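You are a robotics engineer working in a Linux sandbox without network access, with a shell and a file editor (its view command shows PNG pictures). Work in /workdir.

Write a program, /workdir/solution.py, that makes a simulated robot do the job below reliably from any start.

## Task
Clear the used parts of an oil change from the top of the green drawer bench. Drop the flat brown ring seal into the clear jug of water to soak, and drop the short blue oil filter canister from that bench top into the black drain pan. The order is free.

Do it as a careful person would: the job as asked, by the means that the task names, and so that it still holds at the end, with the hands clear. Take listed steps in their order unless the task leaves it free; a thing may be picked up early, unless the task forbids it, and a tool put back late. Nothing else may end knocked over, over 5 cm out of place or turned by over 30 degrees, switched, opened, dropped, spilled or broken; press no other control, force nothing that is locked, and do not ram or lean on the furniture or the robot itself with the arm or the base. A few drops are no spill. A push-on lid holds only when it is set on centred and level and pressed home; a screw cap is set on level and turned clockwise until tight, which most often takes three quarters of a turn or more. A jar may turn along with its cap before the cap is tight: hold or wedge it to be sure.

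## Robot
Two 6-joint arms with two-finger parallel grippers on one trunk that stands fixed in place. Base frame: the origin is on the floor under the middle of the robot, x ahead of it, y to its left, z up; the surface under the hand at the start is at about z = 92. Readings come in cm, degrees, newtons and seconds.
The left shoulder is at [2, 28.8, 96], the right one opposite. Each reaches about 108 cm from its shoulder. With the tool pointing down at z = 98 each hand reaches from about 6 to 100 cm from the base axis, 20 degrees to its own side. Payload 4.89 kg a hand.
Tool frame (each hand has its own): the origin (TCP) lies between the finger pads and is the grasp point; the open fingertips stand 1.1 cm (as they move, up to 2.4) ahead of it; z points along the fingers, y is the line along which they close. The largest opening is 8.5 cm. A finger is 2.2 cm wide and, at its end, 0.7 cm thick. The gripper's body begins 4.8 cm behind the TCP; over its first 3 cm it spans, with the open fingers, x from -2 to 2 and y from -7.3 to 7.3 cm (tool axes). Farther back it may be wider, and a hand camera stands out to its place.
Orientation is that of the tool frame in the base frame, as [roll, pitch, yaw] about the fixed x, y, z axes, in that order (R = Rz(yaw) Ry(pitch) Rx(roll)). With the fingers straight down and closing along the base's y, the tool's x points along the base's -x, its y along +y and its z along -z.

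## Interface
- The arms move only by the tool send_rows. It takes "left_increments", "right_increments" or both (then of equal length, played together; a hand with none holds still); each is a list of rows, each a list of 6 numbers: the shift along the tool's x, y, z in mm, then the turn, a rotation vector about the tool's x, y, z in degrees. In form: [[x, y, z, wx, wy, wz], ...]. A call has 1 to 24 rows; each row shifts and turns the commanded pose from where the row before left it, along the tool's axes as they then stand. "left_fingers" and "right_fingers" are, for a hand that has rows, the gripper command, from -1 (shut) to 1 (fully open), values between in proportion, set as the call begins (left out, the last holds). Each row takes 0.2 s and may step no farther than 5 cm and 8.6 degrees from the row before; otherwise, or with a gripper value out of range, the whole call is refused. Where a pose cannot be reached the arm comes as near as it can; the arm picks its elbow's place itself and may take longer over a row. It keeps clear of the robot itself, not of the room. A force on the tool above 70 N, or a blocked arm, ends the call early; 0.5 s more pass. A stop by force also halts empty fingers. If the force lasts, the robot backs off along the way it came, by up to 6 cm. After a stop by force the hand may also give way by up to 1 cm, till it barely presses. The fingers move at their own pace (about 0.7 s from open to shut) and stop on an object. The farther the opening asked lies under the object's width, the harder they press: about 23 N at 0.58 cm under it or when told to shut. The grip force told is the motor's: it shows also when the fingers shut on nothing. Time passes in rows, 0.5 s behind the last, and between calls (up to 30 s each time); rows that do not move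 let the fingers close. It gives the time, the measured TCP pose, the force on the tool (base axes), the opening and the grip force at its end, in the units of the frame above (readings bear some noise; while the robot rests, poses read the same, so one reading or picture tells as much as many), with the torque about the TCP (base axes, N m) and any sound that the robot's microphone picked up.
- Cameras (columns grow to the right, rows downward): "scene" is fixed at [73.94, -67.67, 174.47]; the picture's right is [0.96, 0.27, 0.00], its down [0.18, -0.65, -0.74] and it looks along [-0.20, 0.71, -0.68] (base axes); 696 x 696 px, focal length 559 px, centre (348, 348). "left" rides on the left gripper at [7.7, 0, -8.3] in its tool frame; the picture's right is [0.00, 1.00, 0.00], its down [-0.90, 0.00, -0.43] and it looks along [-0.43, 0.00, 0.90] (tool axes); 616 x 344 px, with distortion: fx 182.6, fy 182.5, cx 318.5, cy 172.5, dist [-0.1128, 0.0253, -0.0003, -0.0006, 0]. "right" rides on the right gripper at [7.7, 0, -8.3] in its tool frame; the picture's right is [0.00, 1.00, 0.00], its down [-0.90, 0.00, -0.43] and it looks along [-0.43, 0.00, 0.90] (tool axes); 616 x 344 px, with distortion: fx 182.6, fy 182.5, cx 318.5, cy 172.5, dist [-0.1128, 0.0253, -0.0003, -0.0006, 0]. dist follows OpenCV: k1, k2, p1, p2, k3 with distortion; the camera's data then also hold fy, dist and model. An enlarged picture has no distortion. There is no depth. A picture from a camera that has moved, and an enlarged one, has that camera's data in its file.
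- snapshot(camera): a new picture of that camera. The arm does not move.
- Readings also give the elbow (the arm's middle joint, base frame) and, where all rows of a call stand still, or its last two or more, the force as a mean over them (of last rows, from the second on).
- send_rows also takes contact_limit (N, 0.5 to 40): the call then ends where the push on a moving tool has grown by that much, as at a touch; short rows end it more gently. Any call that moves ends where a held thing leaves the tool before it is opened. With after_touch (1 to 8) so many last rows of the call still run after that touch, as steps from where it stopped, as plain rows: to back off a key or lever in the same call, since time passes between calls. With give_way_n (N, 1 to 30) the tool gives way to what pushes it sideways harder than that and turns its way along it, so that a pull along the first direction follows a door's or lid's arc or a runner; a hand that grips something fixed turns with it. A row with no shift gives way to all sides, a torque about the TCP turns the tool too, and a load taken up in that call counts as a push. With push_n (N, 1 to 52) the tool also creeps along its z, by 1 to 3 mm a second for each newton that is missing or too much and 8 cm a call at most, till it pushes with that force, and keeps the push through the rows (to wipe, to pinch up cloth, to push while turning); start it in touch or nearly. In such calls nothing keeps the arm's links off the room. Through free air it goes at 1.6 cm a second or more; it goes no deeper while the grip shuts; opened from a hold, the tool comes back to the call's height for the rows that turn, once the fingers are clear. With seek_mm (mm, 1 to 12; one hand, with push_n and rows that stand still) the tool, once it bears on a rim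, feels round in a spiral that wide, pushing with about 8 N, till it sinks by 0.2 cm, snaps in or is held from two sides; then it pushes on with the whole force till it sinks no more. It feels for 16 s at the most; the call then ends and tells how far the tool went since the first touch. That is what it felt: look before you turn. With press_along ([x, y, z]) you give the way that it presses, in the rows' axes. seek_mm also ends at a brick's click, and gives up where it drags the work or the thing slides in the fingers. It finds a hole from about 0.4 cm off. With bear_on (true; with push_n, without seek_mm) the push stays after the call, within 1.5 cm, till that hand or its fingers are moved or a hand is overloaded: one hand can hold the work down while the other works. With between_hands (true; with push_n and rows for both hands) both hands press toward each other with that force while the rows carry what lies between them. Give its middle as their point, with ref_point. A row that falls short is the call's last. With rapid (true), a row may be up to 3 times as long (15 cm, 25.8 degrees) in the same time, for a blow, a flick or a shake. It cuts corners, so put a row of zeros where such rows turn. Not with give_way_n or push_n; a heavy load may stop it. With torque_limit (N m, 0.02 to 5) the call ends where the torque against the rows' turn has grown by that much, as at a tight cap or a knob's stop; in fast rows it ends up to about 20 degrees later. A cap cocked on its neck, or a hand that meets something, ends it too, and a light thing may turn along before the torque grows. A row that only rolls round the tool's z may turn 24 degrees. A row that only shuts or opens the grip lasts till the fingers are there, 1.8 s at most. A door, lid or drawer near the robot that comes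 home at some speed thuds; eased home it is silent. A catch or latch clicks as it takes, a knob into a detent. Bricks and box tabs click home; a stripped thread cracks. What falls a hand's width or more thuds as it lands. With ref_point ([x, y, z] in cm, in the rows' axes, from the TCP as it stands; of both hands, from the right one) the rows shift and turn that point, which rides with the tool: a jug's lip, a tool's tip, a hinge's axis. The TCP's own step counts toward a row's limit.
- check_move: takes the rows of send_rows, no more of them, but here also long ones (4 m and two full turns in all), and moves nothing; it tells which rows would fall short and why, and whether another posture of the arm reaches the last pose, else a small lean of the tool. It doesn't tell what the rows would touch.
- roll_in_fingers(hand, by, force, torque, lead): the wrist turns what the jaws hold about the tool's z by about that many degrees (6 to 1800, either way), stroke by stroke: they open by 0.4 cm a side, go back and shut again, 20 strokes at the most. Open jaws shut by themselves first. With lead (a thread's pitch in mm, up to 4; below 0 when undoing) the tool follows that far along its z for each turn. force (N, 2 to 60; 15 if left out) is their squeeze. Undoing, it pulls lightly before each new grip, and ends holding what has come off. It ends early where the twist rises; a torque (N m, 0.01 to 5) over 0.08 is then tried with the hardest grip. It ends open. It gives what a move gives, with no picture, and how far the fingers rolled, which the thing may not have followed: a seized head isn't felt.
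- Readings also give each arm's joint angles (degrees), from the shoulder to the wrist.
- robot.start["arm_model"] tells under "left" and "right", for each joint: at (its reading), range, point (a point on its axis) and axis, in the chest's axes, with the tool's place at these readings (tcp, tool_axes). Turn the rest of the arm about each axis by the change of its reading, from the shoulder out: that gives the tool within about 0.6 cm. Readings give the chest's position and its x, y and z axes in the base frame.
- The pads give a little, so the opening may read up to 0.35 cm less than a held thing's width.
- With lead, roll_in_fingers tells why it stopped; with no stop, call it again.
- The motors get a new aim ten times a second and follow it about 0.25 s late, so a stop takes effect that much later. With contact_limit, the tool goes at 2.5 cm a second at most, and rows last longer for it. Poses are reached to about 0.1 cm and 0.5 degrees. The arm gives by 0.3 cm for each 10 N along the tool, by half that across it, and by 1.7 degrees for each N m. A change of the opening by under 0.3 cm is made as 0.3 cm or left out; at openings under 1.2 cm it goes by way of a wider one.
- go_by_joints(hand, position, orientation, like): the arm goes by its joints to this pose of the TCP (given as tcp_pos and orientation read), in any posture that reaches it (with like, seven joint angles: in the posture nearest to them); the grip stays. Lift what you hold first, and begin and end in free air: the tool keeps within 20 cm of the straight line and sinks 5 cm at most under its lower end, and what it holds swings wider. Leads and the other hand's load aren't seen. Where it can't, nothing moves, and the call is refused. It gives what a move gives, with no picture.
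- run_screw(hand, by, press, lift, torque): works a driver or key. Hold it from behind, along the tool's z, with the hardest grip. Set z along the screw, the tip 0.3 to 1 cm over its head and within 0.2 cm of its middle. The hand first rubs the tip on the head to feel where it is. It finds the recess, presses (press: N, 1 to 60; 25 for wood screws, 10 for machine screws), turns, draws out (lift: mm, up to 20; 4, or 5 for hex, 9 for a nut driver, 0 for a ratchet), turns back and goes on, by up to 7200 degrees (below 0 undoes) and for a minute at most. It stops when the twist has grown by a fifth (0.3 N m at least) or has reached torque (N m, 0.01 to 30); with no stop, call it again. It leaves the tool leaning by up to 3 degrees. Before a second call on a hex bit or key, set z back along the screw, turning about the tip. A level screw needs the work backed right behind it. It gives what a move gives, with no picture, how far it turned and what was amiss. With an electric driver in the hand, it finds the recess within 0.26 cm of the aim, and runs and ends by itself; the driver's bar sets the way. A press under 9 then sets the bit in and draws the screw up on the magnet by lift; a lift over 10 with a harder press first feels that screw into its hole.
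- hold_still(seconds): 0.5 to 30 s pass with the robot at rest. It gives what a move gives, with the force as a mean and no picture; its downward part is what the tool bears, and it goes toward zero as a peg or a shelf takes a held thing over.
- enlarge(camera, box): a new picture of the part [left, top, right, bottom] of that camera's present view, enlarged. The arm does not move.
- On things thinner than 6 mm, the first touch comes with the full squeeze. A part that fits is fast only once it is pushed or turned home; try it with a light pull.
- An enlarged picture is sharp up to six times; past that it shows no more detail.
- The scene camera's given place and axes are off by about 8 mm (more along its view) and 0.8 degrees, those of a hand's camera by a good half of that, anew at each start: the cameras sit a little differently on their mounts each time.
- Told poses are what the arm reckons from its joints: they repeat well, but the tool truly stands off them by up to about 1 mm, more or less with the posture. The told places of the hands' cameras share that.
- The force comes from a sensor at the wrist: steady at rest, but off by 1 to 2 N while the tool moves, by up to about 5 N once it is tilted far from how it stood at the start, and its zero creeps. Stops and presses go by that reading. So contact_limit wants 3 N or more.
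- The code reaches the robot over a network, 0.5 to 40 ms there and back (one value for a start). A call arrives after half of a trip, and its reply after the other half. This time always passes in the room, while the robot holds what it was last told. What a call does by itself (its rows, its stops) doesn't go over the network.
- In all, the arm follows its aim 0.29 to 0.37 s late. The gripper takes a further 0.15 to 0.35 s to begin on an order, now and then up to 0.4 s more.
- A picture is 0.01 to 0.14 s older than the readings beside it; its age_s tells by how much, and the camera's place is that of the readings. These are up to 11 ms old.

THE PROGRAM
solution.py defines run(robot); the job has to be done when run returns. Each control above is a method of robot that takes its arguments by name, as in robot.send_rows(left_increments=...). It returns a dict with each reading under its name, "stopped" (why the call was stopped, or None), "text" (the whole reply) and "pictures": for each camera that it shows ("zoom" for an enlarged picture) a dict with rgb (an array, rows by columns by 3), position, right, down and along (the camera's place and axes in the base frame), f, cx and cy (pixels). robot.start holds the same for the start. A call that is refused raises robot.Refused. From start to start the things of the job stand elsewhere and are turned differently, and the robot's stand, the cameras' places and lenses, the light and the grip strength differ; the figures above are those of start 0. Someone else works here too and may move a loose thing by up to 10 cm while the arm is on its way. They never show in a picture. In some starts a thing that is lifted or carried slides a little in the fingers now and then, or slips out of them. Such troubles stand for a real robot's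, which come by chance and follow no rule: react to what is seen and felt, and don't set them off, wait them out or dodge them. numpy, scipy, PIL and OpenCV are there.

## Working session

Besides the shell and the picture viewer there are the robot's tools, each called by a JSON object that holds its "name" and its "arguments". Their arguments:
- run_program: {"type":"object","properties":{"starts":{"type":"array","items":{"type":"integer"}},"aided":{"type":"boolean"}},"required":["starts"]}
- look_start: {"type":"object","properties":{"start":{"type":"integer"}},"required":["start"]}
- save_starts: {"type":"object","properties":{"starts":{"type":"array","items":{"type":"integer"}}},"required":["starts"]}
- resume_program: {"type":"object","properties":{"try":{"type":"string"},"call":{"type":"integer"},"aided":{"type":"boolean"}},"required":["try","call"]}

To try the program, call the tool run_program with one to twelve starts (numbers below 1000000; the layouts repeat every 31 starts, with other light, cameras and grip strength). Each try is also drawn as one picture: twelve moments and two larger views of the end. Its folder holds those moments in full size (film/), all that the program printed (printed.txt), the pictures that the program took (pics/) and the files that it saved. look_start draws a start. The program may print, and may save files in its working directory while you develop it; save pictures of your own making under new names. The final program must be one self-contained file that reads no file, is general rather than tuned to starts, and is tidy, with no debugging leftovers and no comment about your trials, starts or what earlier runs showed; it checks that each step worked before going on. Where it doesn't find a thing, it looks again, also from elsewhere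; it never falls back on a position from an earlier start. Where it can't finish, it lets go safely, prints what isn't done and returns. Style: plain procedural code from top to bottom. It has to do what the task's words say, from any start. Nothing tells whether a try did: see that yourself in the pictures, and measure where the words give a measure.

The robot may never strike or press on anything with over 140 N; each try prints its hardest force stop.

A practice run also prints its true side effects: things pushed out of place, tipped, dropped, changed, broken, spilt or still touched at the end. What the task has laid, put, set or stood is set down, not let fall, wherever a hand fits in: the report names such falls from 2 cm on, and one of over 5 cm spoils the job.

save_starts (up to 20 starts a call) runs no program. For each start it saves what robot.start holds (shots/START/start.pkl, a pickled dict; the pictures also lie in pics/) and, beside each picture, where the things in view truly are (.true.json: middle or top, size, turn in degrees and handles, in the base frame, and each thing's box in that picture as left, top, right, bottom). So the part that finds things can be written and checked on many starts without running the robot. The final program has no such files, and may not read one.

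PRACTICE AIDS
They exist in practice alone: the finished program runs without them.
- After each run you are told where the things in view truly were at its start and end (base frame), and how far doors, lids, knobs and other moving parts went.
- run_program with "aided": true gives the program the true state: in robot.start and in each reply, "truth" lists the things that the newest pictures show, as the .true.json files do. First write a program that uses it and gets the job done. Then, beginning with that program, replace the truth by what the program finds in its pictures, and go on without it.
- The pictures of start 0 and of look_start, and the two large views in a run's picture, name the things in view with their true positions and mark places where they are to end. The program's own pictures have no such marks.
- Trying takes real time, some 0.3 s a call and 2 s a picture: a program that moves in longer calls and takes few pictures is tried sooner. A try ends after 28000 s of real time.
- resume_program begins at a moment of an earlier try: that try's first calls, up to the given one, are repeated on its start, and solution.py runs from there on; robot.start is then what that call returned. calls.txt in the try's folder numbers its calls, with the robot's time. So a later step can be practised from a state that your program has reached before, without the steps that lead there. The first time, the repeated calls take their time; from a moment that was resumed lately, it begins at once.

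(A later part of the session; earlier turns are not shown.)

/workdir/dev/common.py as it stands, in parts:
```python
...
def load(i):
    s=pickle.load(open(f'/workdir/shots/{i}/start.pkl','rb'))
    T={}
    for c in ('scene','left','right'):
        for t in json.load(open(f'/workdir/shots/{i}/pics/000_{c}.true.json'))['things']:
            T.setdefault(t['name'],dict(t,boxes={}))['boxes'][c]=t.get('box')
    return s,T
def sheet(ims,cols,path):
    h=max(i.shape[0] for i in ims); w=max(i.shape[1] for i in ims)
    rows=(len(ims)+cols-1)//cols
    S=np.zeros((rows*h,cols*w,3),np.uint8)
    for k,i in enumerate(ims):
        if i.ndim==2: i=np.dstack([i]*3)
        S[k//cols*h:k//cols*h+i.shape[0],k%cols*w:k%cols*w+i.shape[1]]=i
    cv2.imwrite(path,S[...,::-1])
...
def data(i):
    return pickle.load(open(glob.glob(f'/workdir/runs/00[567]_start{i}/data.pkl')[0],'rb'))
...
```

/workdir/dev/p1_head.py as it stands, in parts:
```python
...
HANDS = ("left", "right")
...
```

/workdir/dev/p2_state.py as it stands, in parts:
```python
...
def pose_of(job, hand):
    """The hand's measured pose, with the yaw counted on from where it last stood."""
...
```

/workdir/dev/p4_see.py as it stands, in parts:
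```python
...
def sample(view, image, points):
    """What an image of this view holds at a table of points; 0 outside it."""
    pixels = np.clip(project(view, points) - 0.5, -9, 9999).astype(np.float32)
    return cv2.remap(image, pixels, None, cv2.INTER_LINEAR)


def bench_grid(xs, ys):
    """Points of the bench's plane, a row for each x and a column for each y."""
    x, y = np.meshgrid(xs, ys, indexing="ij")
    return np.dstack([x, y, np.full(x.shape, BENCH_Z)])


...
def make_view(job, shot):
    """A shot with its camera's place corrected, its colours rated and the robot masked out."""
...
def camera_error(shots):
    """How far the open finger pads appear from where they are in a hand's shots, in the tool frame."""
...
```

```bash
cd /workdir/runs; grep -v "^    [bcwgp][oahri][tpies]" 008_start3/printed.txt | head -60 | cut -c1-220; echo ------; grep -v "^    [bcwgp][oahri][tpies]" 008_start0/printed.txt | cut -c1-200 | head -150
```

```text
SURVEY t=35 wall 102.8 {'left': [0.54, -0.25, -0.17], 'right': [0.17, 0.08, -0.03]}
    filter [63.02 -1.51] lie None s4.98 q1.00
    pan [ 54.38 -29.64] lie None s1.29 q0.94
    seal [62.35 14.53] lie None s4.48 q1.00
    jug [68.18 32.69] lie None s1.16 q0.72
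GRASP filter right [63.02 -1.51 98.2   0.    0.    0.  ] standoff [ 63.02  -1.51 106.7 ] gap 8.1
  fingers right 8.5 -> 8.51 force 0.0 [0.5, 0.7, 0.2]
LOOK 9 right filter moved 0.05 [62.98 -1.53] lie None s2.16 q1.00
  move t=57.0 right [62.98 -1.59 98.27  0.   -0.3  -0.  ] off [ 0.   -0.06  0.07] w 8.51 F [0.0, 0.6, 0.5] 
LOOK 11 right filter moved 1.09 [64.07 -1.58] lie 172 s0.42 q0.62
  fingers right 8.5 -> 8.51 force 0.1 [-0.1, 0.7, 0.7]
Setback: the filter is not between the fingers
SURVEY t=96 wall 102.8 {'left': [0.48, -0.28, -0.14], 'right': [-0.47, 0.42, 0.7]}
    filter [62.95 -1.3 ] lie None s4.92 q1.00
    pan [ 54.19 -30.  ] lie None s1.03 q0.78
    seal [62.29 14.61] lie None s3.76 q0.99
    jug [68.13 32.74] lie None s0.97 q0.62
GRASP seal left [62.29 14.61 94.37 29.27  0.    0.  ] standoff [ 62.29  14.61 102.87] gap 3.5
  fingers left 6.6 -> 6.63 force 0.1 [0.0, 0.0, -0.3]
LOOK 20 left seal moved 0.01 [62.3  14.61] lie None s2.09 q1.00
  move t=117.1 left [62.32 14.63 94.85 29.1   0.1   0.1 ] off [ 0.02  0.02 -0.02] w 6.63 F [0.0, -0.1, 0.0] 
LOOK 22 left seal moved 0.03 [62.32 14.62] lie None s2.00 q1.00
  move t=120.6 left [62.36 14.63 93.73 29.1   0.1   0.1 ] off [0.06 0.02 0.86] w 6.63 F [0.1, 0.1, 0.8] stopped in row 14 (left hand): the force on the tool changed by as much as was asked; the commanded pose now lies on
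  fingers left 0 -> 4.08 force 26.9 [-0.4, -0.1, -0.8]
  move t=127.6 left [62.32 14.62 96.37 29.1   0.1  -0.4 ] off [-0.01  0.    0.01] w 4.08 F [0.0, -0.4, -0.6] 
  move t=134.4 left [ 68.18  32.76 112.99  19.6   -0.1   -0.2 ] off [ 0.05  0.02 -0.01] w 4.08 F [-0.2, -0.7, -0.2] 
LOOK 24 left jug moved 0.24 [67.92 32.63] lie None s1.41 q0.88
  move t=139.7 left [ 67.93  32.59 105.38  20.1   -0.1   -0.2 ] off [ 0.01 -0.04 -0.02] w 4.08 F [0.2, -0.2, -0.4] 
  fingers left 5.5 -> 5.47 force 0.1 [0.0, 0.0, 0.4]
  fingers left 8.5 -> 8.51 force 0.0 [0.3, -0.5, 0.0]
SURVEY t=180 wall 102.8 {'left': [0.48, -0.25, -0.17], 'right': [0.17, 0.08, -0.03]}
    filter [62.98 -1.51] lie None s5.45 q1.00
    pan [ 54.36 -29.47] lie None s1.58 q0.96
    jug [68.2  32.69] lie None s0.83 q0.74
GRASP filter right [62.98 -1.51 98.2   0.    0.    0.  ] standoff [ 62.98  -1.51 106.7 ] gap 8.1
  fingers right 8.5 -> 8.51 force 0.0 [0.2, 0.9, 0.3]
LOOK 33 right filter moved 0.02 [63.   -1.52] lie None s2.15 q1.00
  move t=200.9 right [63.   -1.54 98.27  0.2   0.1   0.1 ] off [ 0.   -0.02  0.07] w 8.51 F [0.4, 0.4, 0.5] 
LOOK 35 right filter moved 0.11 [62.92 -1.45] lie None s0.34 q0.60
  fingers right 0 -> 7.39 force 26.5 [-0.2, -0.1, 1.2]
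  move t=206.1 right [ 63.    -1.53 100.2    0.2    0.1    0.1 ] off [ 0.    0.01 -0.07] w 7.39 F [0.6, 0.5, -3.0] 
  move t=211.7 right [ 54.31 -29.49 109.82  -0.2    0.1    0.4 ] off [-0.05 -0.02 -0.05] w 7.39 F [0.3, 0.6, -2.5] 
LOOK 37 right pan moved 0.35 [ 54.16 -29.18] lie None s0.52 q0.73
  move t=219.5 right [ 54.35 -29.41  98.75   0.3    0.1    0.4 ] off [-0.01  0.06  0.18] w 7.39 F [0.1, 0.4, -0.8] stopped in row 17 (right hand): the force on the tool changed by as much as was asked; the commanded pose
  fingers right 8.5 -> 8.51 force 0.1 [0.1, 0.4, 1.3]
SURVEY t=257 wall 102.8 {'left': [0.51, -0.25, -0.17], 'right': [0.17, 0.08, -0.06]}
    filter [ 54.66 -29.91] lie None s1.81 q0.97
    pan [ 54.53 -29.48] lie None s1.09 q0.77
    jug [68.37 32.63] lie None s0.73 q0.57
Setback: the seal is not in sight
SURVEY t=288 wall 102.8 {'left': [0.51, -0.25, -0.14], 'right': [0.17, 0.11, -0.03]}
    filter [ 54.46 -29.5 ] lie None s1.01 q0.80
    pan [ 54.52 -29.81] lie None s0.67 q0.75
    jug [68.43 32.66] lie None s0.64 q0.65
Setback: the seal is not in sight
SURVEY t=320 wall 102.8 {'left': [0.51, -0.25, -0.17], 'right': [0.17, 0.08, -0.06]}
    filter [ 54.62 -29.84] lie None s2.04 q0.99
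    pan [ 54.44 -29.61] lie None s1.26 q0.77
    jug [68.43 32.57] lie None s0.71 q0.59
Setback: the seal is not in sight
------
SURVEY t=35 wall 102.8 {'left': [0.2, 0.17, -0.22], 'right': [-0.81, 0.28, 0.36]}
    filter [92.51 24.67] lie None s3.41 q1.00
    pan [ 56.63 -25.98] lie None s1.45 q0.99
    seal [45.29  4.36] lie None s0.97 q0.99
    jug [47.11 51.98] lie None s0.21 q0.60
GRASP filter left [ 92.51  24.67  99.6  100.28 -19.11   0.  ] standoff [ 91.36  30.98 105.18] gap 2.0
  fingers left 8.5 -> 8.51 force 0.1 [-0.3, -0.3, 0.0]
LOOK 9 left filter moved 0.52 [93.03 24.59] lie None s1.98 q1.00
  move t=58.2 left [ 93.06  24.53  99.69 100.07 -19.5   -0.19] off [ 0.03 -0.06  0.09] w 8.51 F [-0.4, -0.2, 0.7] 
LOOK 11 left filter moved 0.13 [92.89 24.57] lie None s0.92 q0.77
  fingers left 0 -> 7.51 force 22.6 [-1.6, -0.2, 0.9]
  move t=63.3 left [ 91.85  24.55 101.68 100.07 -19.6    0.09] off [-0.01  0.02 -0.01] w 7.51 F [-0.6, -0.4, -2.9] 
  move t=67.0 left [ 87.72  11.12 107.68 108.63 -19.3   -0.09] off [31.09 37.1  -3.61] w 3.96 F [-0.3, 0.3, 0.5] stopped in row 15 (left hand): the held thing left the tool; the commanded pose is now 
Setback: the filter slipped out of the fingers
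  fingers left 8.5 -> 8.51 force 0.0 [-0.7, -0.5, -0.1]
SURVEY t=105 wall 102.2 {'left': [0.17, 0.14, -0.2], 'right': [-0.11, -0.08, -0.44]}
    filter [86.95 10.87] lie None s2.04 q1.00
    pan [ 57.17 -25.43] lie None s1.18 q0.78
    seal [45.32  4.35] lie None s1.12 q0.90
    jug [47.23 51.86] lie None s0.24 q0.62
GRASP seal left [45.32  4.35 94.37  0.    0.    0.  ] standoff [ 45.32   4.35 102.87] gap 3.6
  fingers left 6.6 -> 6.62 force 0.0 [-0.3, -0.5, -0.5]
LOOK 20 left seal moved 0.14 [45.45  4.3 ] lie None s1.72 q1.00
  move t=124.3 left [45.43  4.25 94.83  0.1   0.2  -0.3 ] off [-0.02 -0.05 -0.04] w 6.62 F [-0.1, -0.2, 0.2] 
LOOK 22 left seal moved 0.09 [45.54  4.31] lie None s2.00 q1.00
  move t=127.7 left [45.46  4.27 93.76  0.1  -0.    0.1 ] off [ 0.01 -0.03  0.89] w 6.62 F [0.0, 0.0, 1.5] stopped in row 14 (left hand): the force on the tool changed by as much as was asked; the com
  fingers left 0 -> 4.11 force 23.1 [-0.4, -0.5, -0.5]
  move t=134.6 left [45.43  4.26 96.38  0.1   0.    0.2 ] off [-0.02 -0.02  0.  ] w 4.11 F [-0.6, -0.2, -0.1] 
  move t=136.2 left [ 46.07   6.02 102.53  -9.2   -0.2    0.  ] off [ -1.16 -45.84 -10.47] w 0.0 F [-0.5, -0.5, -0.1] stopped in row 4 (left hand): the held thing left the tool; the commanded pose is 
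Setback: the seal slipped out of the fingers
  fingers left 8.5 -> 8.51 force 0.1 [-0.2, -0.5, 0.0]
SURVEY t=172 wall 102.8 {'left': [0.17, 0.17, -0.22], 'right': [-0.13, -0.06, -0.37]}
    filter [86.99 10.85] lie None s2.81 q1.00
    pan [ 56.96 -25.66] lie None s1.60 q0.98
    seal [45.5   4.74] lie None s1.25 q0.95
Setback: the jug is not in sight
SURVEY t=202 wall 102.2 {'left': [0.17, 0.17, -0.25], 'right': [-0.81, 0.28, 0.33]}
    filter [86.76 10.93] lie None s2.46 q1.00
    pan [ 56.63 -25.91] lie None s1.40 q0.87
    seal [45.52  4.84] lie None s1.01 q0.90
Setback: the jug is not in sight
SURVEY t=234 wall 102.8 {'left': [0.2, 0.14, -0.2], 'right': [-0.08, -0.08, -0.42]}
    filter [87.01 10.85] lie None s2.27 q1.00
    pan [ 57.16 -25.89] lie None s0.89 q0.77
    seal [45.58  4.83] lie None s1.22 q0.93
    jug [47.03 51.82] lie None s0.74 q0.91
GRASP filter right [  87.01   10.85   98.2  -130.    -25.      0.  ] standoff [ 84.7   8.1 105.9] gap 4.0
  fingers right 8.5 -> 8.51 force 0.0 [-0.7, -0.1, -0.4]
LOOK 45 right filter moved 0.16 [87.12 10.74] lie None s2.00 q1.00
  move t=256.3 right [  87.11   10.71   98.2  -129.89  -24.9    -0.45] off [-0.01 -0.03 -0.  ] w 8.51 F [0.2, -0.3, -1.0] 
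LOOK 47 right filter moved 0.26 [87.14 11.  ] lie None s0.29 q0.57
  fingers right 0 -> 7.51 force 22.8 [-0.5, -0.2, -0.9]
  move t=261.2 right [  87.07   10.75  100.18 -129.93  -24.9    -0.36] off [-0.04  0.04 -0.02] w 7.51 F [-0.1, -0.1, -4.5] 
  move t=264.2 right [  81.38   12.8   108.08 -130.97  -25.1    -0.27] off [24.22 38.69 -1.72] w 2.96 F [0.4, -0.2, -1.1] stopped in row 11 (right hand): the held thing left the tool; the commanded po
Setback: the filter slipped out of the fingers
  fingers right 8.5 -> 8.51 force 0.0 [-0.8, -0.5, -0.3]
SURVEY t=302 wall 102.2 {'left': [0.17, 0.17, -0.25], 'right': [-0.13, -0.06, -0.4]}
    filter [85.28 11.33] lie None s3.58 q1.00
    pan [ 56.93 -25.69] lie None s1.75 q0.98
    seal [45.48  4.74] lie None s1.23 q0.99
    jug [46.97 51.88] lie None s0.15 q0.54
GRASP seal left [45.48  4.74 94.37  0.    0.    0.  ] standoff [ 45.48   4.74 102.87] gap 3.6
  fingers left 6.6 -> 6.62 force 0.1 [0.0, -0.2, 0.3]
LOOK 56 left seal moved 0.21 [45.69  4.74] lie None s1.72 q1.00
  move t=321.3 left [45.66  4.7  94.94 -0.2  -0.1   0.1 ] off [-0.03 -0.04  0.07] w 6.62 F [-0.1, -0.5, 0.0] 
LOOK 58 left seal moved 0.08 [45.77  4.73] lie None s2.00 q1.00
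  move t=324.8 left [45.65  4.69 93.77 -0.2  -0.1   0.  ] off [-0.04 -0.05  0.9 ] w 6.62 F [-0.5, 0.1, 0.3] stopped in row 14 (left hand): the force on the tool changed by as much as was asked; the co
  fingers left 0 -> 4.0 force 23.0 [-0.4, -0.3, -0.1]
  move t=331.7 left [45.63  4.69 96.37 -0.2  -0.1   0.  ] off [ 0.01 -0.02  0.02] w 4.0 F [-0.5, -0.7, -0.2] 
  SOUND t=335.1 heard: thud
  move t=335.1 left [ 49.06  27.68 113.05 -12.     0.1   -0.2 ] off [  2.09 -24.2    0.05] w 1.29 F [-0.5, 0.2, 0.0] stopped in row 15 (left hand): the held thing left the tool; the commanded pose is 
Setback: the seal slipped out of the fingers
  fingers left 8.5 -> 8.51 force 0.1 [-0.1, -0.6, 0.0]
SURVEY t=370 wall 102.2 {'left': [0.17, 0.17, -0.22], 'right': [-0.9, 0.31, 0.45]}
    filter [85.15 11.43] lie None s2.70 q1.00
    pan [ 56.55 -25.96] lie None s1.50 q0.97
    seal [53.75 18.34] lie None s1.04 q0.94
    jug [47.24 51.99] lie None s0.19 q0.58
GRASP filter right [85.15 11.43 98.58 52.41 22.49  0.  ] standoff [ 83.38   9.13 106.58] gap 3.7
  fingers right 8.5 -> 8.51 force 0.0 [-1.3, -0.4, 0.0]
LOOK 67 right filter moved 1.04 [85.52 10.46] lie None s2.00 q1.00
  move t=391.7 right [85.58 10.56 98.59 52.39 22.4  -0.28] off [0.06 0.1  0.01] w 8.51 F [0.0, 0.2, -0.7] 
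LOOK 69 right filter moved 3.06 [88.14 12.04] lie 32 s0.46 q0.62
  fingers right 8.5 -> 8.51 force 0.2 [0.1, -0.1, -0.8]
Setback: the filter is not between the fingers
SURVEY t=431 wall 102.8 {'left': [0.17, 0.14, -0.2], 'right': [-0.11, -0.08, -0.39]}
    filter [85.37 11.35] lie None s2.11 q1.00
    pan [ 57.11 -25.57] lie None s1.06 q0.77
    seal [54.01 18.16] lie None s1.87 q0.91
    jug [47.1  51.86] lie None s0.24 q0.63
GRASP seal left [54.01 18.16 94.37  0.    0.    0.  ] standoff [ 54.01  18.16 102.87] gap 3.6
  fingers left 6.6 -> 6.62 force 0.0 [-0.3, -0.6, 0.0]
LOOK 78 left seal moved 0.15 [54.14 18.24] lie None s1.69 q1.00
  move t=449.3 left [54.13 18.25 94.89 -0.1   0.1  -0.1 ] off [-0.01  0.01  0.02] w 6.62 F [-0.1, -0.1, 0.0] 
LOOK 80 left seal moved 0.11 [54.25 18.24] lie None s1.84 q0.98
  move t=452.8 left [54.15 18.23 93.74 -0.1   0.1  -0.1 ] off [ 0.01 -0.01  0.87] w 6.62 F [-0.4, -0.2, 0.0] stopped in row 14 (left hand): the force on the tool changed by as much as was asked; the c
  fingers left 0 -> 4.03 force 22.7 [-0.2, -0.1, -0.2]
  move t=459.9 left [54.15 18.21 96.3  -0.1  -0.3   0.2 ] off [ 0.   -0.04 -0.07] w 4.03 F [-0.4, -0.4, -0.5] 
  move t=461.5 left [ 52.53  18.77 105.3   -9.6   -0.3   -0.1 ] off [  5.43 -33.09  -7.7 ] w 1.96 F [0.1, -0.2, -0.4] stopped in row 5 (left hand): the held thing left the tool; the commanded pose is 
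Setback: stopped in row 5 (left hand): the held thing left the tool; the commanded pose is now the measured one
  move t=463.5 left [ 53.93  17.99 103.35  -0.1   -0.5   -0.1 ] off [-0.07 -0.01 -0.02] w 0.0 F [-0.5, -0.4, -0.1] 
Setback: the seal slipped out of the fingers
  fingers left 8.5 -> 8.51 force 0.1 [-0.4, -0.2, 0.1]
SURVEY t=499 wall 102.8 {'left': [0.14, 0.17, -0.17], 'right': [-0.13, -0.06, -0.37]}
    filter [85.37 11.33] lie None s2.91 q1.00
    pan [ 57.07 -25.64] lie None s1.63 q0.99
    seal [49.47 17.65] lie None s1.27 q0.94
Setback: the jug is not in sight
SURVEY t=530 wall 102.8 {'left': [0.14, 0.17, -0.2], 'right': [-0.16, -0.06, -0.37]}
    filter [85.31 11.33] lie None s2.45 q1.00
    pan [ 57.   -25.77] lie None s1.51 q0.87
    seal [49.47 17.69] lie None s1.09 q0.92
Setback: the jug is not in sight
SURVEY t=560 wall 102.8 {'left': [0.17, 0.17, -0.17], 'right': [-0.11, -0.08, -0.42]}
    filter [85.39 11.3 ] lie None s2.38 q1.00
    pan [ 57.03 -25.91] lie None s0.96 q0.82
    seal [49.58 17.62] lie None s1.23 q0.95
    jug [47.1 51.8] lie None s0.79 q0.93
GRASP filter right [85.39 11.3  98.88 40.89 22.45  0.  ] standoff [ 82.71   8.97 106.6 ] gap 4.0
  fingers right 8.5 -> 8.51 force 0.1 [-0.5, -0.8, 0.0]
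LOOK 103 right filter moved 0.28 [85.66 11.33] lie None s2.00 q1.00
  move t=582.3 right [85.74 11.32 98.94 40.96 22.3  -0.09] off [ 0.08 -0.01  0.06] w 8.51 F [-0.7, -0.9, -1.0] 
LOOK 105 right filter moved 1.45 [87.1  11.51] lie 12 s0.63 q0.69
  fingers right 8.5 -> 8.51 force 0.1 [-0.6, -0.7, -1.0]
Setback: the filter is not between the fingers
SURVEY t=623 wall 102.2 {'left': [0.14, 0.17, -0.2], 'right': [-0.13, -0.06, -0.37]}
    filter [85.27 11.28] lie None s3.48 q1.00
    pan [ 56.9 -25.7] lie None s1.77 q0.98
    seal [49.46 17.64] lie None s1.00 q0.97
    jug [47.06 51.92] lie None s0.18 q0.56
GRASP seal left [49.46 17.64 94.37  0.    0.    0.  ] standoff [ 49.46  17.64 102.87] gap 3.6
  fingers left 6.6 -> 6.59 force 0.0 [-0.2, -0.1, 0.4]
LOOK 114 left seal moved 0.28 [49.74 17.65] lie None s1.70 q1.00
  move t=641.7 left [49.73 17.66 94.86 -0.3   0.1  -0.2 ] off [-0.01  0.01 -0.01] w 6.59 F [-0.4, 0.2, 0.5] 
LOOK 116 left seal moved 0.10 [49.83 17.63] lie None s1.98 q1.00
  move t=645.1 left [49.72 17.63 93.74  0.2   0.1  -0.1 ] off [-0.02 -0.02  0.87] w 6.59 F [-0.5, -0.1, 1.3] stopped in row 14 (left hand): the force on the tool changed by as much as was asked; the c
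  fingers left 0 -> 4.11 force 23.3 [-0.2, 0.1, 0.4]
  move t=651.7 left [49.71 17.64 96.34  0.2   0.1  -0.2 ] off [ 0.   -0.02  0.02] w 4.11 F [-0.2, -0.1, 0.2] 
  SOUND t=655.0 heard: thud
  move t=655.0 left [ 46.89  35.21 112.09  -6.7   -0.4    0.2 ] off [ -0.17 -16.71  -0.91] w 2.26 F [-0.3, 0.2, 0.4] stopped in row 13 (left hand): the held thing left the tool; the commanded pose is 
Setback: stopped in row 13 (left hand): the held thing left the tool; the commanded pose is now the measured one
  move t=658.4 left [ 47.97  17.98 103.33   0.    -0.1   -0.3 ] off [-0.03 -0.02  0.01] w 0.0 F [-0.3, 0.2, 0.6] 
Setback: the seal slipped out of the fingers
  fingers left 8.5 -> 8.47 force 0.1 [-0.3, -0.2, 0.6]
SURVEY t=693 wall 102.8 {'left': [0.14, 0.17, -0.17], 'right': [-0.14, -0.08, -0.39]}
    filter [85.36 11.32] lie None s2.51 q1.00
    pan [ 56.91 -25.85] lie None s1.57 q0.98
    seal [50.24 35.23] lie None s1.03 q0.90
    jug [47.   51.97] lie None s0.20 q0.59
Not done: the filter is not seen in the pan.
```

View /workdir/runs/008_start3/film.png

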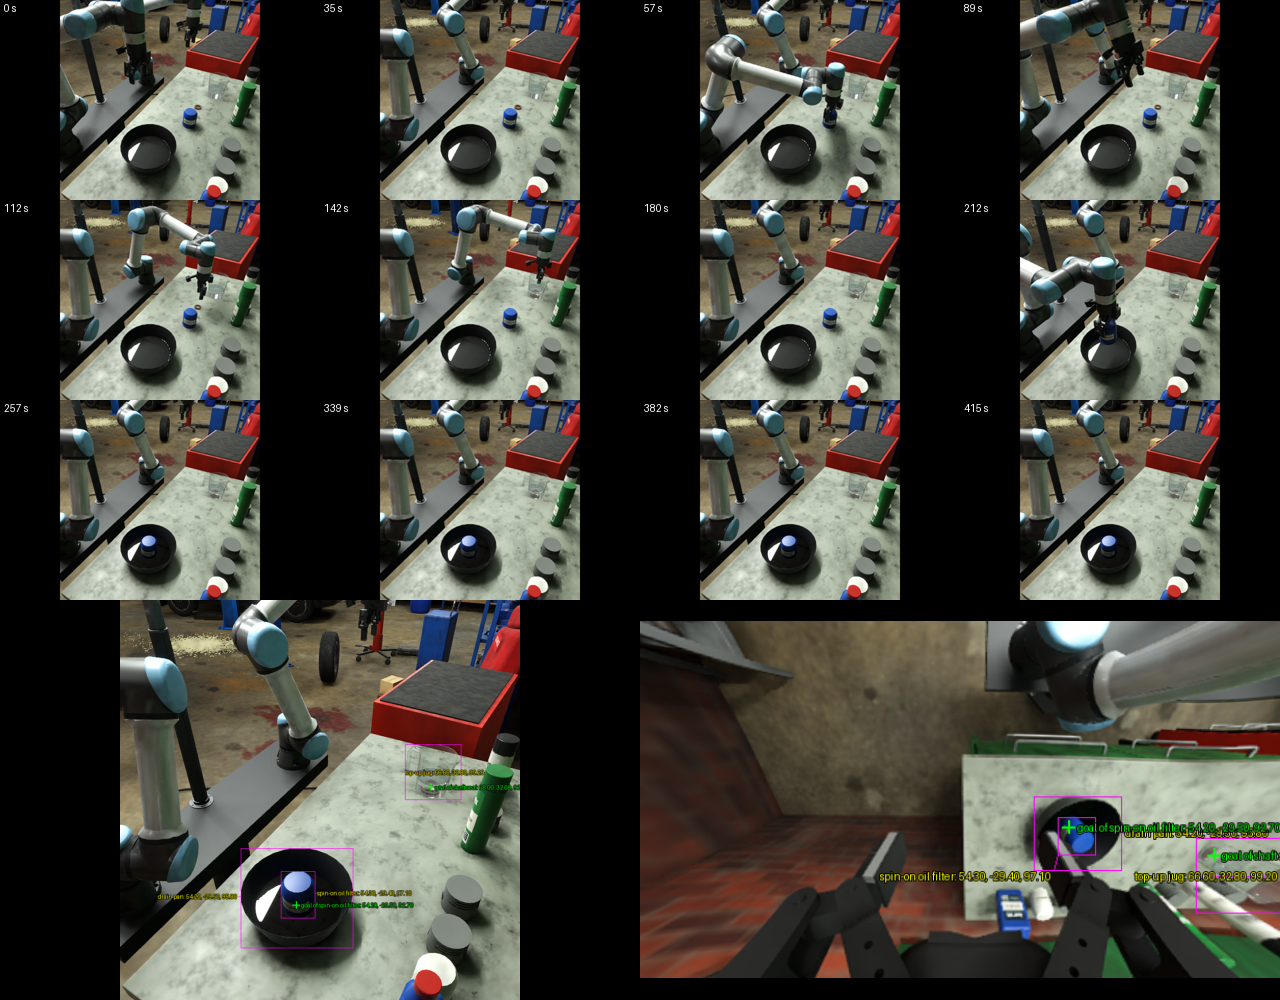

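```bash
cd /workdir/dev; cat > t_show.py <<'E'
from common import *
import sys
ims=[]
for a in sys.argv[2:]:
    run,idx=a.split(':'); L=pickle.load(open(f'/workdir/runs/{run}/log.pkl','rb'))
    for k in idx.split(','):
        k,_,j=k.partition('.')
        for s in (L[int(k)]['shots'] if not j else [L[int(k)]['shots'][int(j)]]):
            im=s['rgb'].copy()
            if im.shape[0]>400: im=cv2.resize(im,(346,346),interpolation=cv2.INTER_AREA)
            cv2.putText(im,f"{run} {k} {s['camera']}",(4,14),0,0.45,(255,0,255),1); ims.append(im)
sheet(ims,int(sys.argv[1]),'/workdir/dev/a.png')
E
python3 t_show.py 3 008_start3:9,22,24,25,26,35 008_start0:9,0,2
```

```text
(no output)
```

View /workdir/dev/a.png

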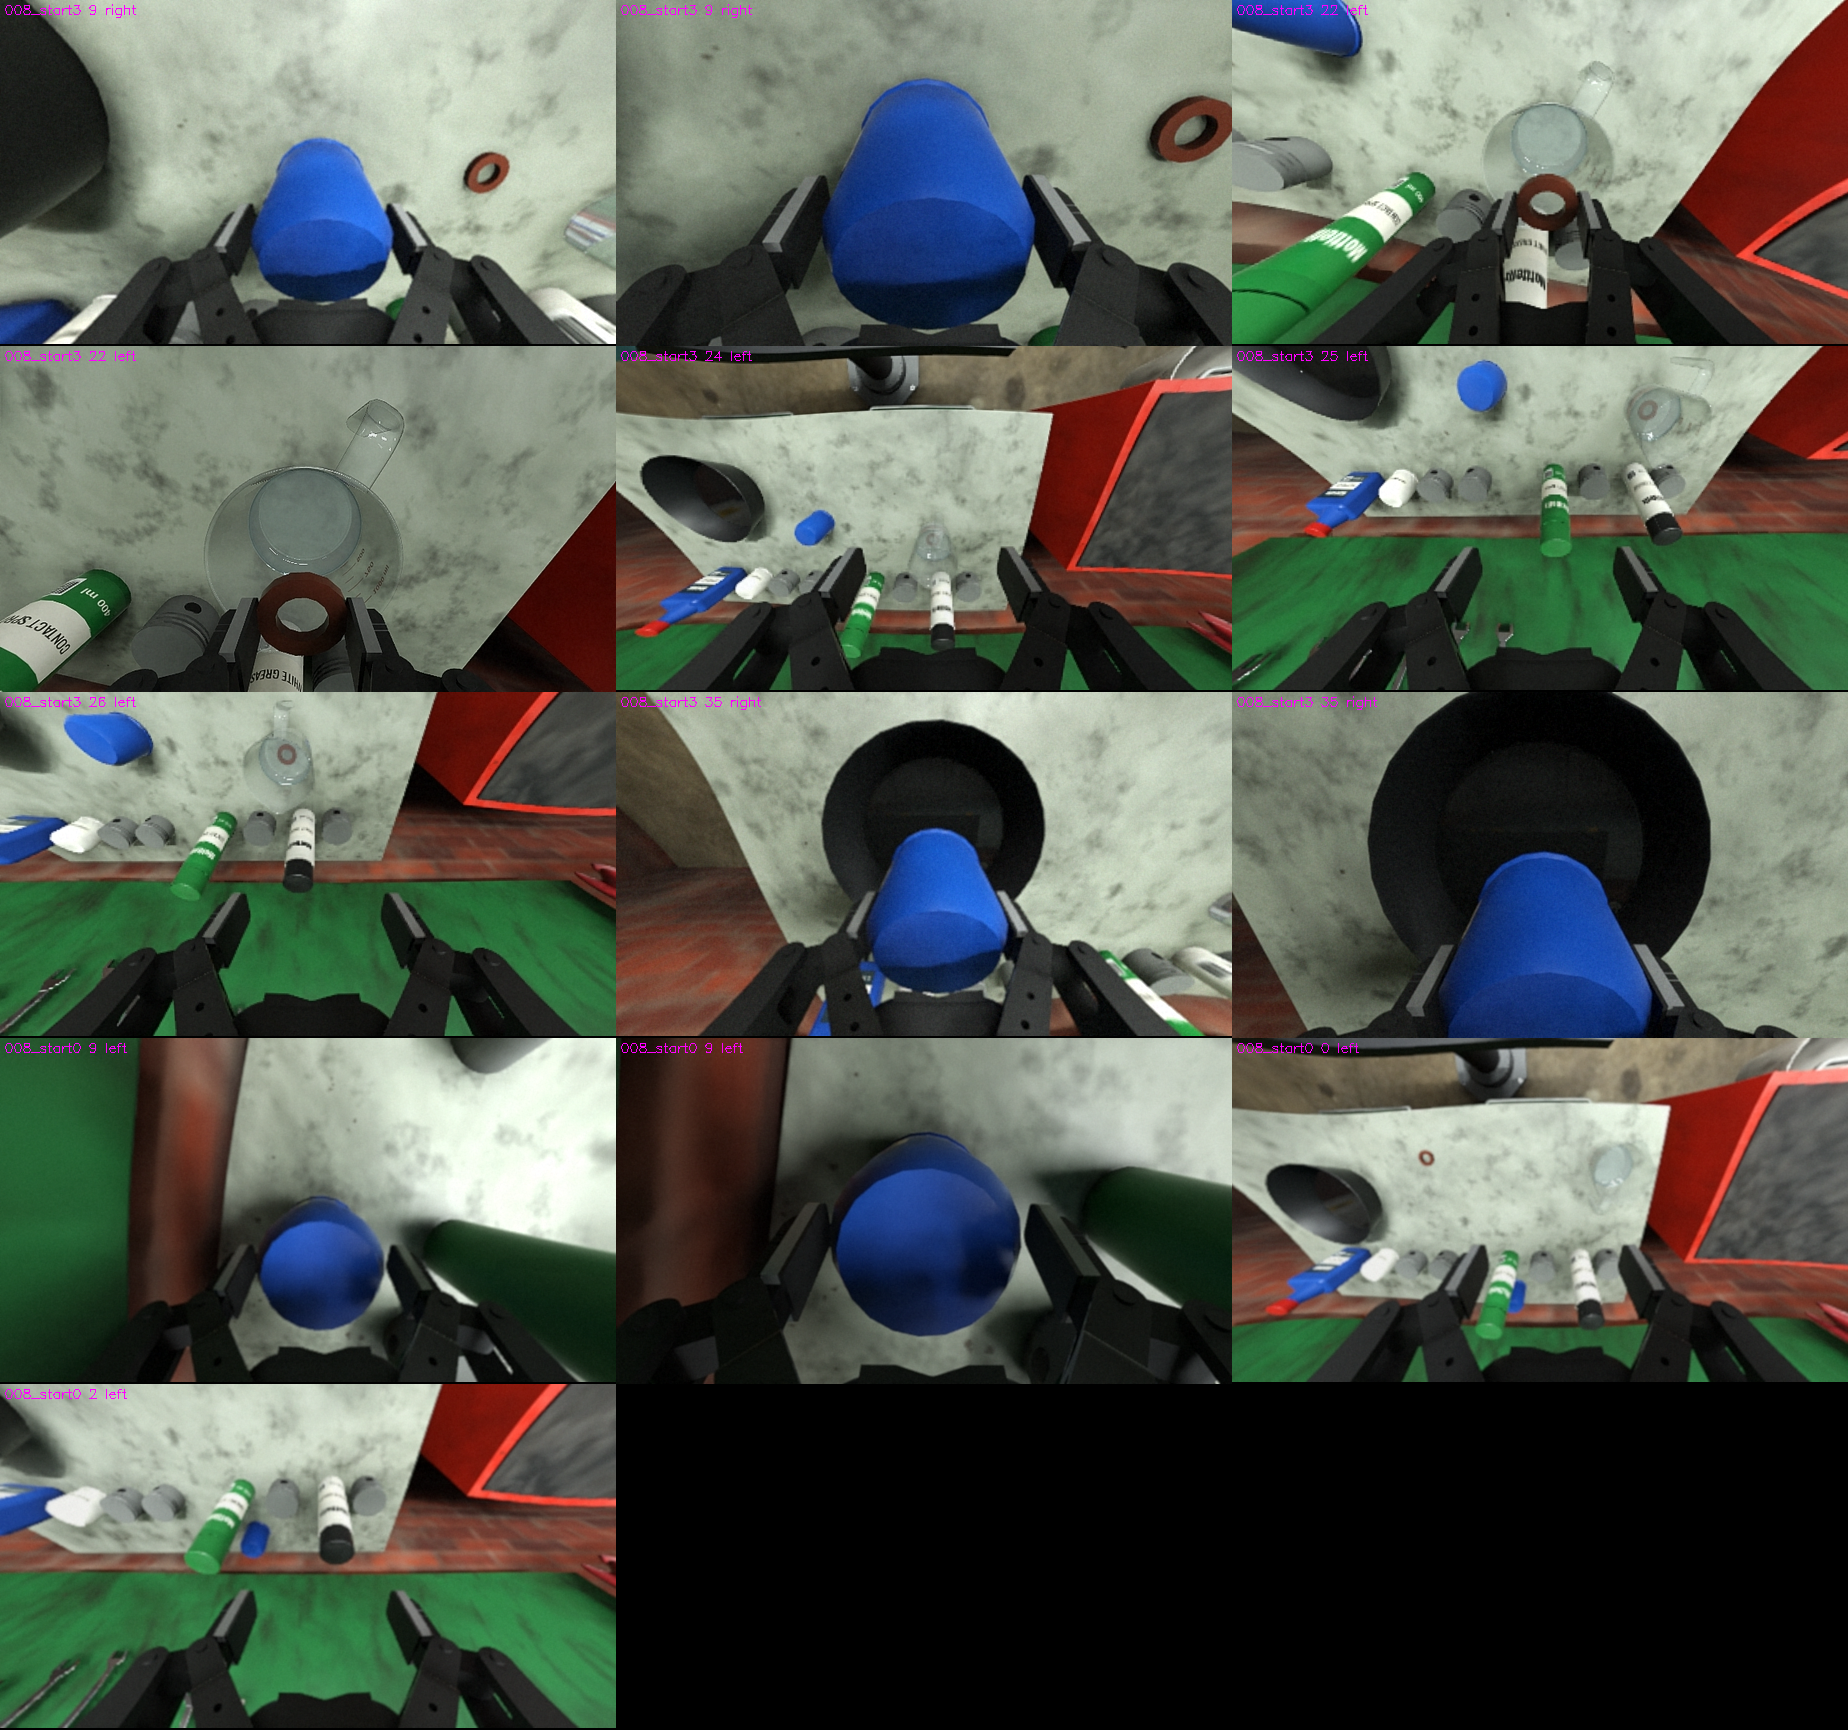

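```bash
cd /workdir/dev; cat > t_wet.py <<'E'
import pickle,build
from common import sheet
exec(build.src)
np.set_printoptions(precision=3,suppress=True,linewidth=200)
L=pickle.load(open('/workdir/runs/008_start3/log.pkl','rb'))
job={'camera error':L[30]['err']}
ims=[]
for k in (24,25,26,27,28,29,30):
    v=make_view(job,L[k]['shots'][0])
    row=[]
    for z in (92.7,97.5):
        g=bench_grid(np.arange(60,76,.08),np.arange(25,41,.08)); g[...,2]=z
        row.append(sample(v,v['rgb'],g))
    ims.append(np.vstack(row))
sheet(ims,7,'a.png')
v=make_view(job,L[26]['shots'][0]); g=bench_grid(np.arange(66,70.5,.5),np.arange(29,37,.5)); g[...,2]=92.7
lg=np.log(sample(v,v['rgb'].astype(np.float32),g)+8); print((lg[...,0]-lg[...,1]).round(2)); print((lg[...,2]-lg[...,1]).round(2))
for run in ('008_start3','008_start0'):
  L=pickle.load(open(f'/workdir/runs/{run}/log.pkl','rb'))
  for k in (3,4,5,14,15,16):
    s=L[k]['shots'][0]
    if s['camera']=='right': print(run,k,s['pose'].round(),camera_error([s]))
E
OMP_NUM_THREADS=1 python3 t_wet.py
```

```text
[[-0.1  -0.11 -0.1  -0.09 -0.09 -0.06 -0.02 -0.02 -0.04 -0.08 -0.1  -0.08 -0.08 -0.08 -0.09 -0.09]
 [-0.1  -0.1  -0.1  -0.09 -0.    0.12  0.16  0.16  0.17  0.06 -0.05 -0.09 -0.09 -0.07 -0.08 -0.09]
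 [-0.11 -0.11 -0.08 -0.03  0.11  0.14  0.08  0.09  0.14  0.16  0.06 -0.07 -0.1  -0.09 -0.09 -0.1 ]
 [-0.1  -0.1  -0.08  0.04  0.12  0.01 -0.06 -0.07 -0.01  0.09  0.11 -0.03 -0.09 -0.09 -0.09 -0.08]
 [-0.09 -0.09 -0.06  0.1   0.06 -0.06 -0.1  -0.09 -0.07  0.01  0.13 -0.01 -0.1  -0.09 -0.09 -0.1 ]
 [-0.08 -0.1  -0.06  0.09  0.09 -0.05 -0.09 -0.08 -0.09  0.02  0.14 -0.01 -0.09 -0.11 -0.1  -0.1 ]
 [-0.11 -0.1  -0.06  0.04  0.13  0.03 -0.05 -0.06 -0.02  0.09  0.12 -0.04 -0.08 -0.1  -0.1  -0.1 ]
 [-0.1  -0.09 -0.08 -0.03  0.11  0.15  0.11  0.12  0.15  0.17  0.02 -0.08 -0.09 -0.1  -0.1  -0.1 ]
 [-0.1  -0.1  -0.09 -0.08 -0.    0.09  0.17  0.18  0.15  0.04 -0.06 -0.09 -0.1  -0.09 -0.09 -0.1 ]]
[[-0.08 -0.08 -0.08 -0.06 -0.05 -0.07 -0.06 -0.08 -0.07 -0.07 -0.08 -0.08 -0.09 -0.11 -0.11 -0.07]
 [-0.08 -0.08 -0.08 -0.06 -0.06 -0.07 -0.08 -0.07 -0.07 -0.06 -0.06 -0.06 -0.07 -0.09 -0.11 -0.11]
 [-0.08 -0.08 -0.07 -0.07 -0.08 -0.08 -0.09 -0.08 -0.07 -0.08 -0.07 -0.05 -0.06 -0.07 -0.1  -0.11]
 [-0.08 -0.07 -0.08 -0.09 -0.08 -0.06 -0.05 -0.05 -0.05 -0.07 -0.1  -0.06 -0.06 -0.07 -0.08 -0.09]
 [-0.08 -0.07 -0.07 -0.08 -0.09 -0.07 -0.07 -0.05 -0.05 -0.05 -0.07 -0.08 -0.07 -0.06 -0.06 -0.08]
 [-0.08 -0.07 -0.08 -0.08 -0.08 -0.06 -0.06 -0.05 -0.06 -0.07 -0.07 -0.07 -0.06 -0.07 -0.07 -0.07]
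 [-0.08 -0.06 -0.08 -0.08 -0.08 -0.06 -0.06 -0.05 -0.05 -0.08 -0.08 -0.06 -0.06 -0.07 -0.06 -0.06]
 [-0.07 -0.07 -0.07 -0.09 -0.1  -0.09 -0.08 -0.08 -0.09 -0.1  -0.08 -0.07 -0.06 -0.07 -0.08 -0.06]
 [-0.07 -0.08 -0.07 -0.08 -0.08 -0.09 -0.09 -0.09 -0.08 -0.08 -0.07 -0.07 -0.06 -0.07 -0.07 -0.08]]
008_start3 3 [ 46. -38. 132.   0.  -0.   0.] [ 0.17  0.06 -0.03]
008_start3 4 [ 66. -16. 132.  -0.  22.   0.] [0.14 0.11 0.  ]
008_start3 5 [ 66. -44. 132.   0.  22.   0.] [ 0.2   0.11 -0.03]
008_start3 14 [ 42. -44. 132.  -0.  -0.   0.] [-0.44  0.42  0.7 ]
008_start3 15 [ 62. -22. 132.  -0.  22.   0.] [ 0.15  0.08 -0.03]
008_start3 16 [ 62. -50. 132.  -0.  22.   0.] [ 0.12  0.08 -0.03]
008_start0 3 [ 46. -38. 132.  -0.   0.   0.] [-0.78  0.28  0.36]
008_start0 4 [ 66. -16. 132.   0.  22.  -0.] [-0.11 -0.08 -0.39]
008_start0 5 [ 66. -44. 132.  -0.  22.  -0.] [-0.14 -0.08 -0.36]
008_start0 14 [ 42. -44. 132.   0.  -0.   0.] [-0.06 -0.08 -0.5 ]
008_start0 15 [ 62. -22. 132.   0.  22.  -0.] [-0.14 -0.06 -0.4 ]
008_start0 16 [ 62. -50. 132.  -0.  22.   0.] [-0.14 -0.11 -0.39]
```

View /workdir/dev/a.png

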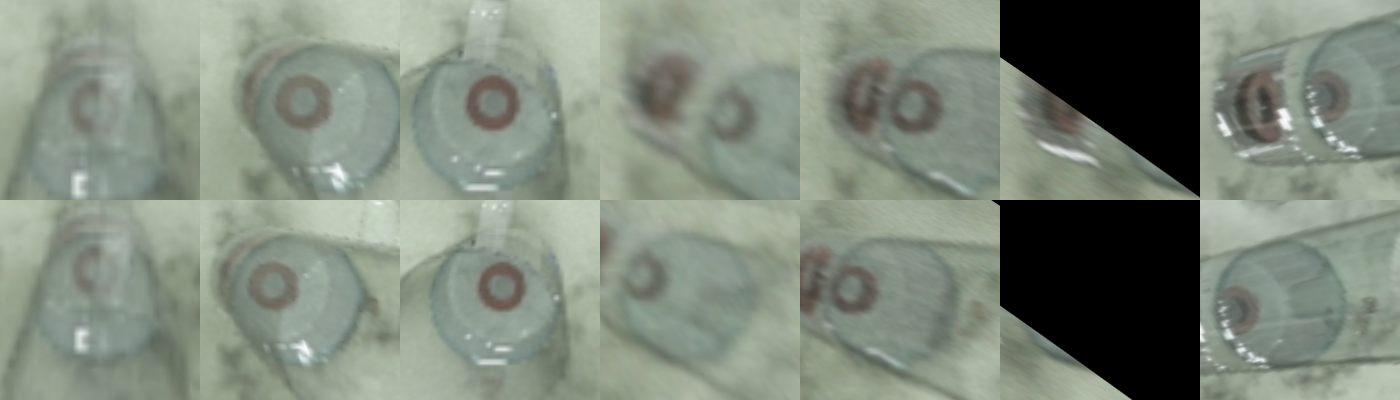

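```bash
cd /workdir/dev; cat > t_cal.py <<'E'
import pickle,build
from common import *
exec(build.src)
np.set_printoptions(precision=2,suppress=True,linewidth=200)
for i in range(31):
    D=data(i); job=dict(yaw={'left':0,'right':0})
    shots=[('S',c,D['start']['pictures'][c],D['start']) for c in ('left','right')]+[s[:4] for s in D['shots'][:5]]
    for h in HANDS:
        E=[];tags=[]
        for tag,c,p,st in shots:
            if c==h: job['reading']=st; E.append(camera_error([dict(p,pose=pose_of(job,h))])); tags.append(tag)
        E=np.array(E); d=np.linalg.norm(E-np.median(E,0),axis=1)
        if d.max()>0.3: print(i,h,tags,d,np.median(E,0))
E
OMP_NUM_THREADS=1 python3 t_cal.py
```

```text
0 left ['S', 'A', 'B', 'J'] [0.04 0.06 0.06 1.39] [ 0.17  0.16 -0.24]
0 right ['S', 'A', 'B'] [0.55 0.1  0.  ] [-0.14 -0.08 -0.36]
1 left ['S', 'A', 'B', 'J'] [0.02 0.58 0.02 0.05] [ 0.24 -0.31 -0.33]
1 right ['S', 'A', 'B'] [0.03 0.53 0.08] [-0.11 -0.11 -0.7 ]
3 left ['S', 'A', 'B', 'J'] [0.01 0.45 0.05 0.03] [ 0.51 -0.25 -0.16]
3 right ['S', 'A', 'B'] [0.   0.38 0.  ] [ 0.2   0.08 -0.06]
4 right ['S', 'A', 'B'] [0.   1.22 0.27] [-0.11 -0.06  0.38]
5 left ['S', 'A', 'B', 'J'] [0.05 1.12 0.03 0.04] [ 0.36 -0.06 -0.94]
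5 right ['S', 'A', 'B'] [0.88 0.   0.17] [0.03 0.17 0.25]
6 left ['S', 'A', 'B', 'J'] [0.05 0.02 0.04 1.22] [ 0.55  0.22 -0.61]
6 right ['S', 'A', 'B'] [0.04 0.61 0.03] [ 0.31  0.03 -0.25]
7 left ['S', 'A', 'B', 'J'] [0.08 0.65 0.03 0.03] [0.24 0.01 0.04]
9 right ['S', 'A', 'B'] [0.   1.74 0.1 ] [-0.33 -0.17  0.14]
10 right ['S', 'A', 'B'] [0.19 1.13 0.86] [0.14 0.   0.5 ]
11 right ['S', 'A', 'B'] [2.53 0.03 0.03] [ 0.34 -0.25 -0.39]
14 right ['S', 'A', 'B'] [0.34 0.   0.63] [-0.46 -0.09  0.77]
15 right ['S', 'A', 'B'] [0.07 0.67 0.06] [-0.14 -0.31  0.51]
16 right ['S', 'A', 'B'] [0.   0.51 0.5 ] [-0.3  -0.2   0.52]
18 right ['S', 'A', 'B'] [0.14 1.28 0.  ] [ 0.   -0.42 -0.19]
23 right ['S', 'A', 'B'] [1.46 0.05 0.  ] [ 0.26  0.25 -0.17]
24 left ['S', 'A', 'B', 'J'] [0.04 0.48 0.01 0.01] [-0.15 -0.25 -0.22]
25 right ['S', 'A', 'B'] [1.05 0.   0.04] [-0.23  0.34  0.  ]
26 left ['S', 'A', 'B', 'J'] [0.03 1.14 0.03 0.05] [0.27 0.35 0.06]
27 right ['S', 'A', 'B'] [0.   2.66 0.11] [-0.5   0.08  0.44]
28 left ['S', 'A', 'B', 'J'] [0.04 0.55 0.05 0.06] [-0.26 -0.03  0.3 ]
28 right ['S', 'A', 'B'] [0.08 0.57 0.  ] [-0.28 -0.25  0.34]
29 right ['S', 'A', 'B'] [0.15 0.71 0.06] [0.11 0.11 0.48]
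30 right ['S', 'A', 'B'] [0.72 0.13 0.  ] [-0.25  0.36  0.  ]
```

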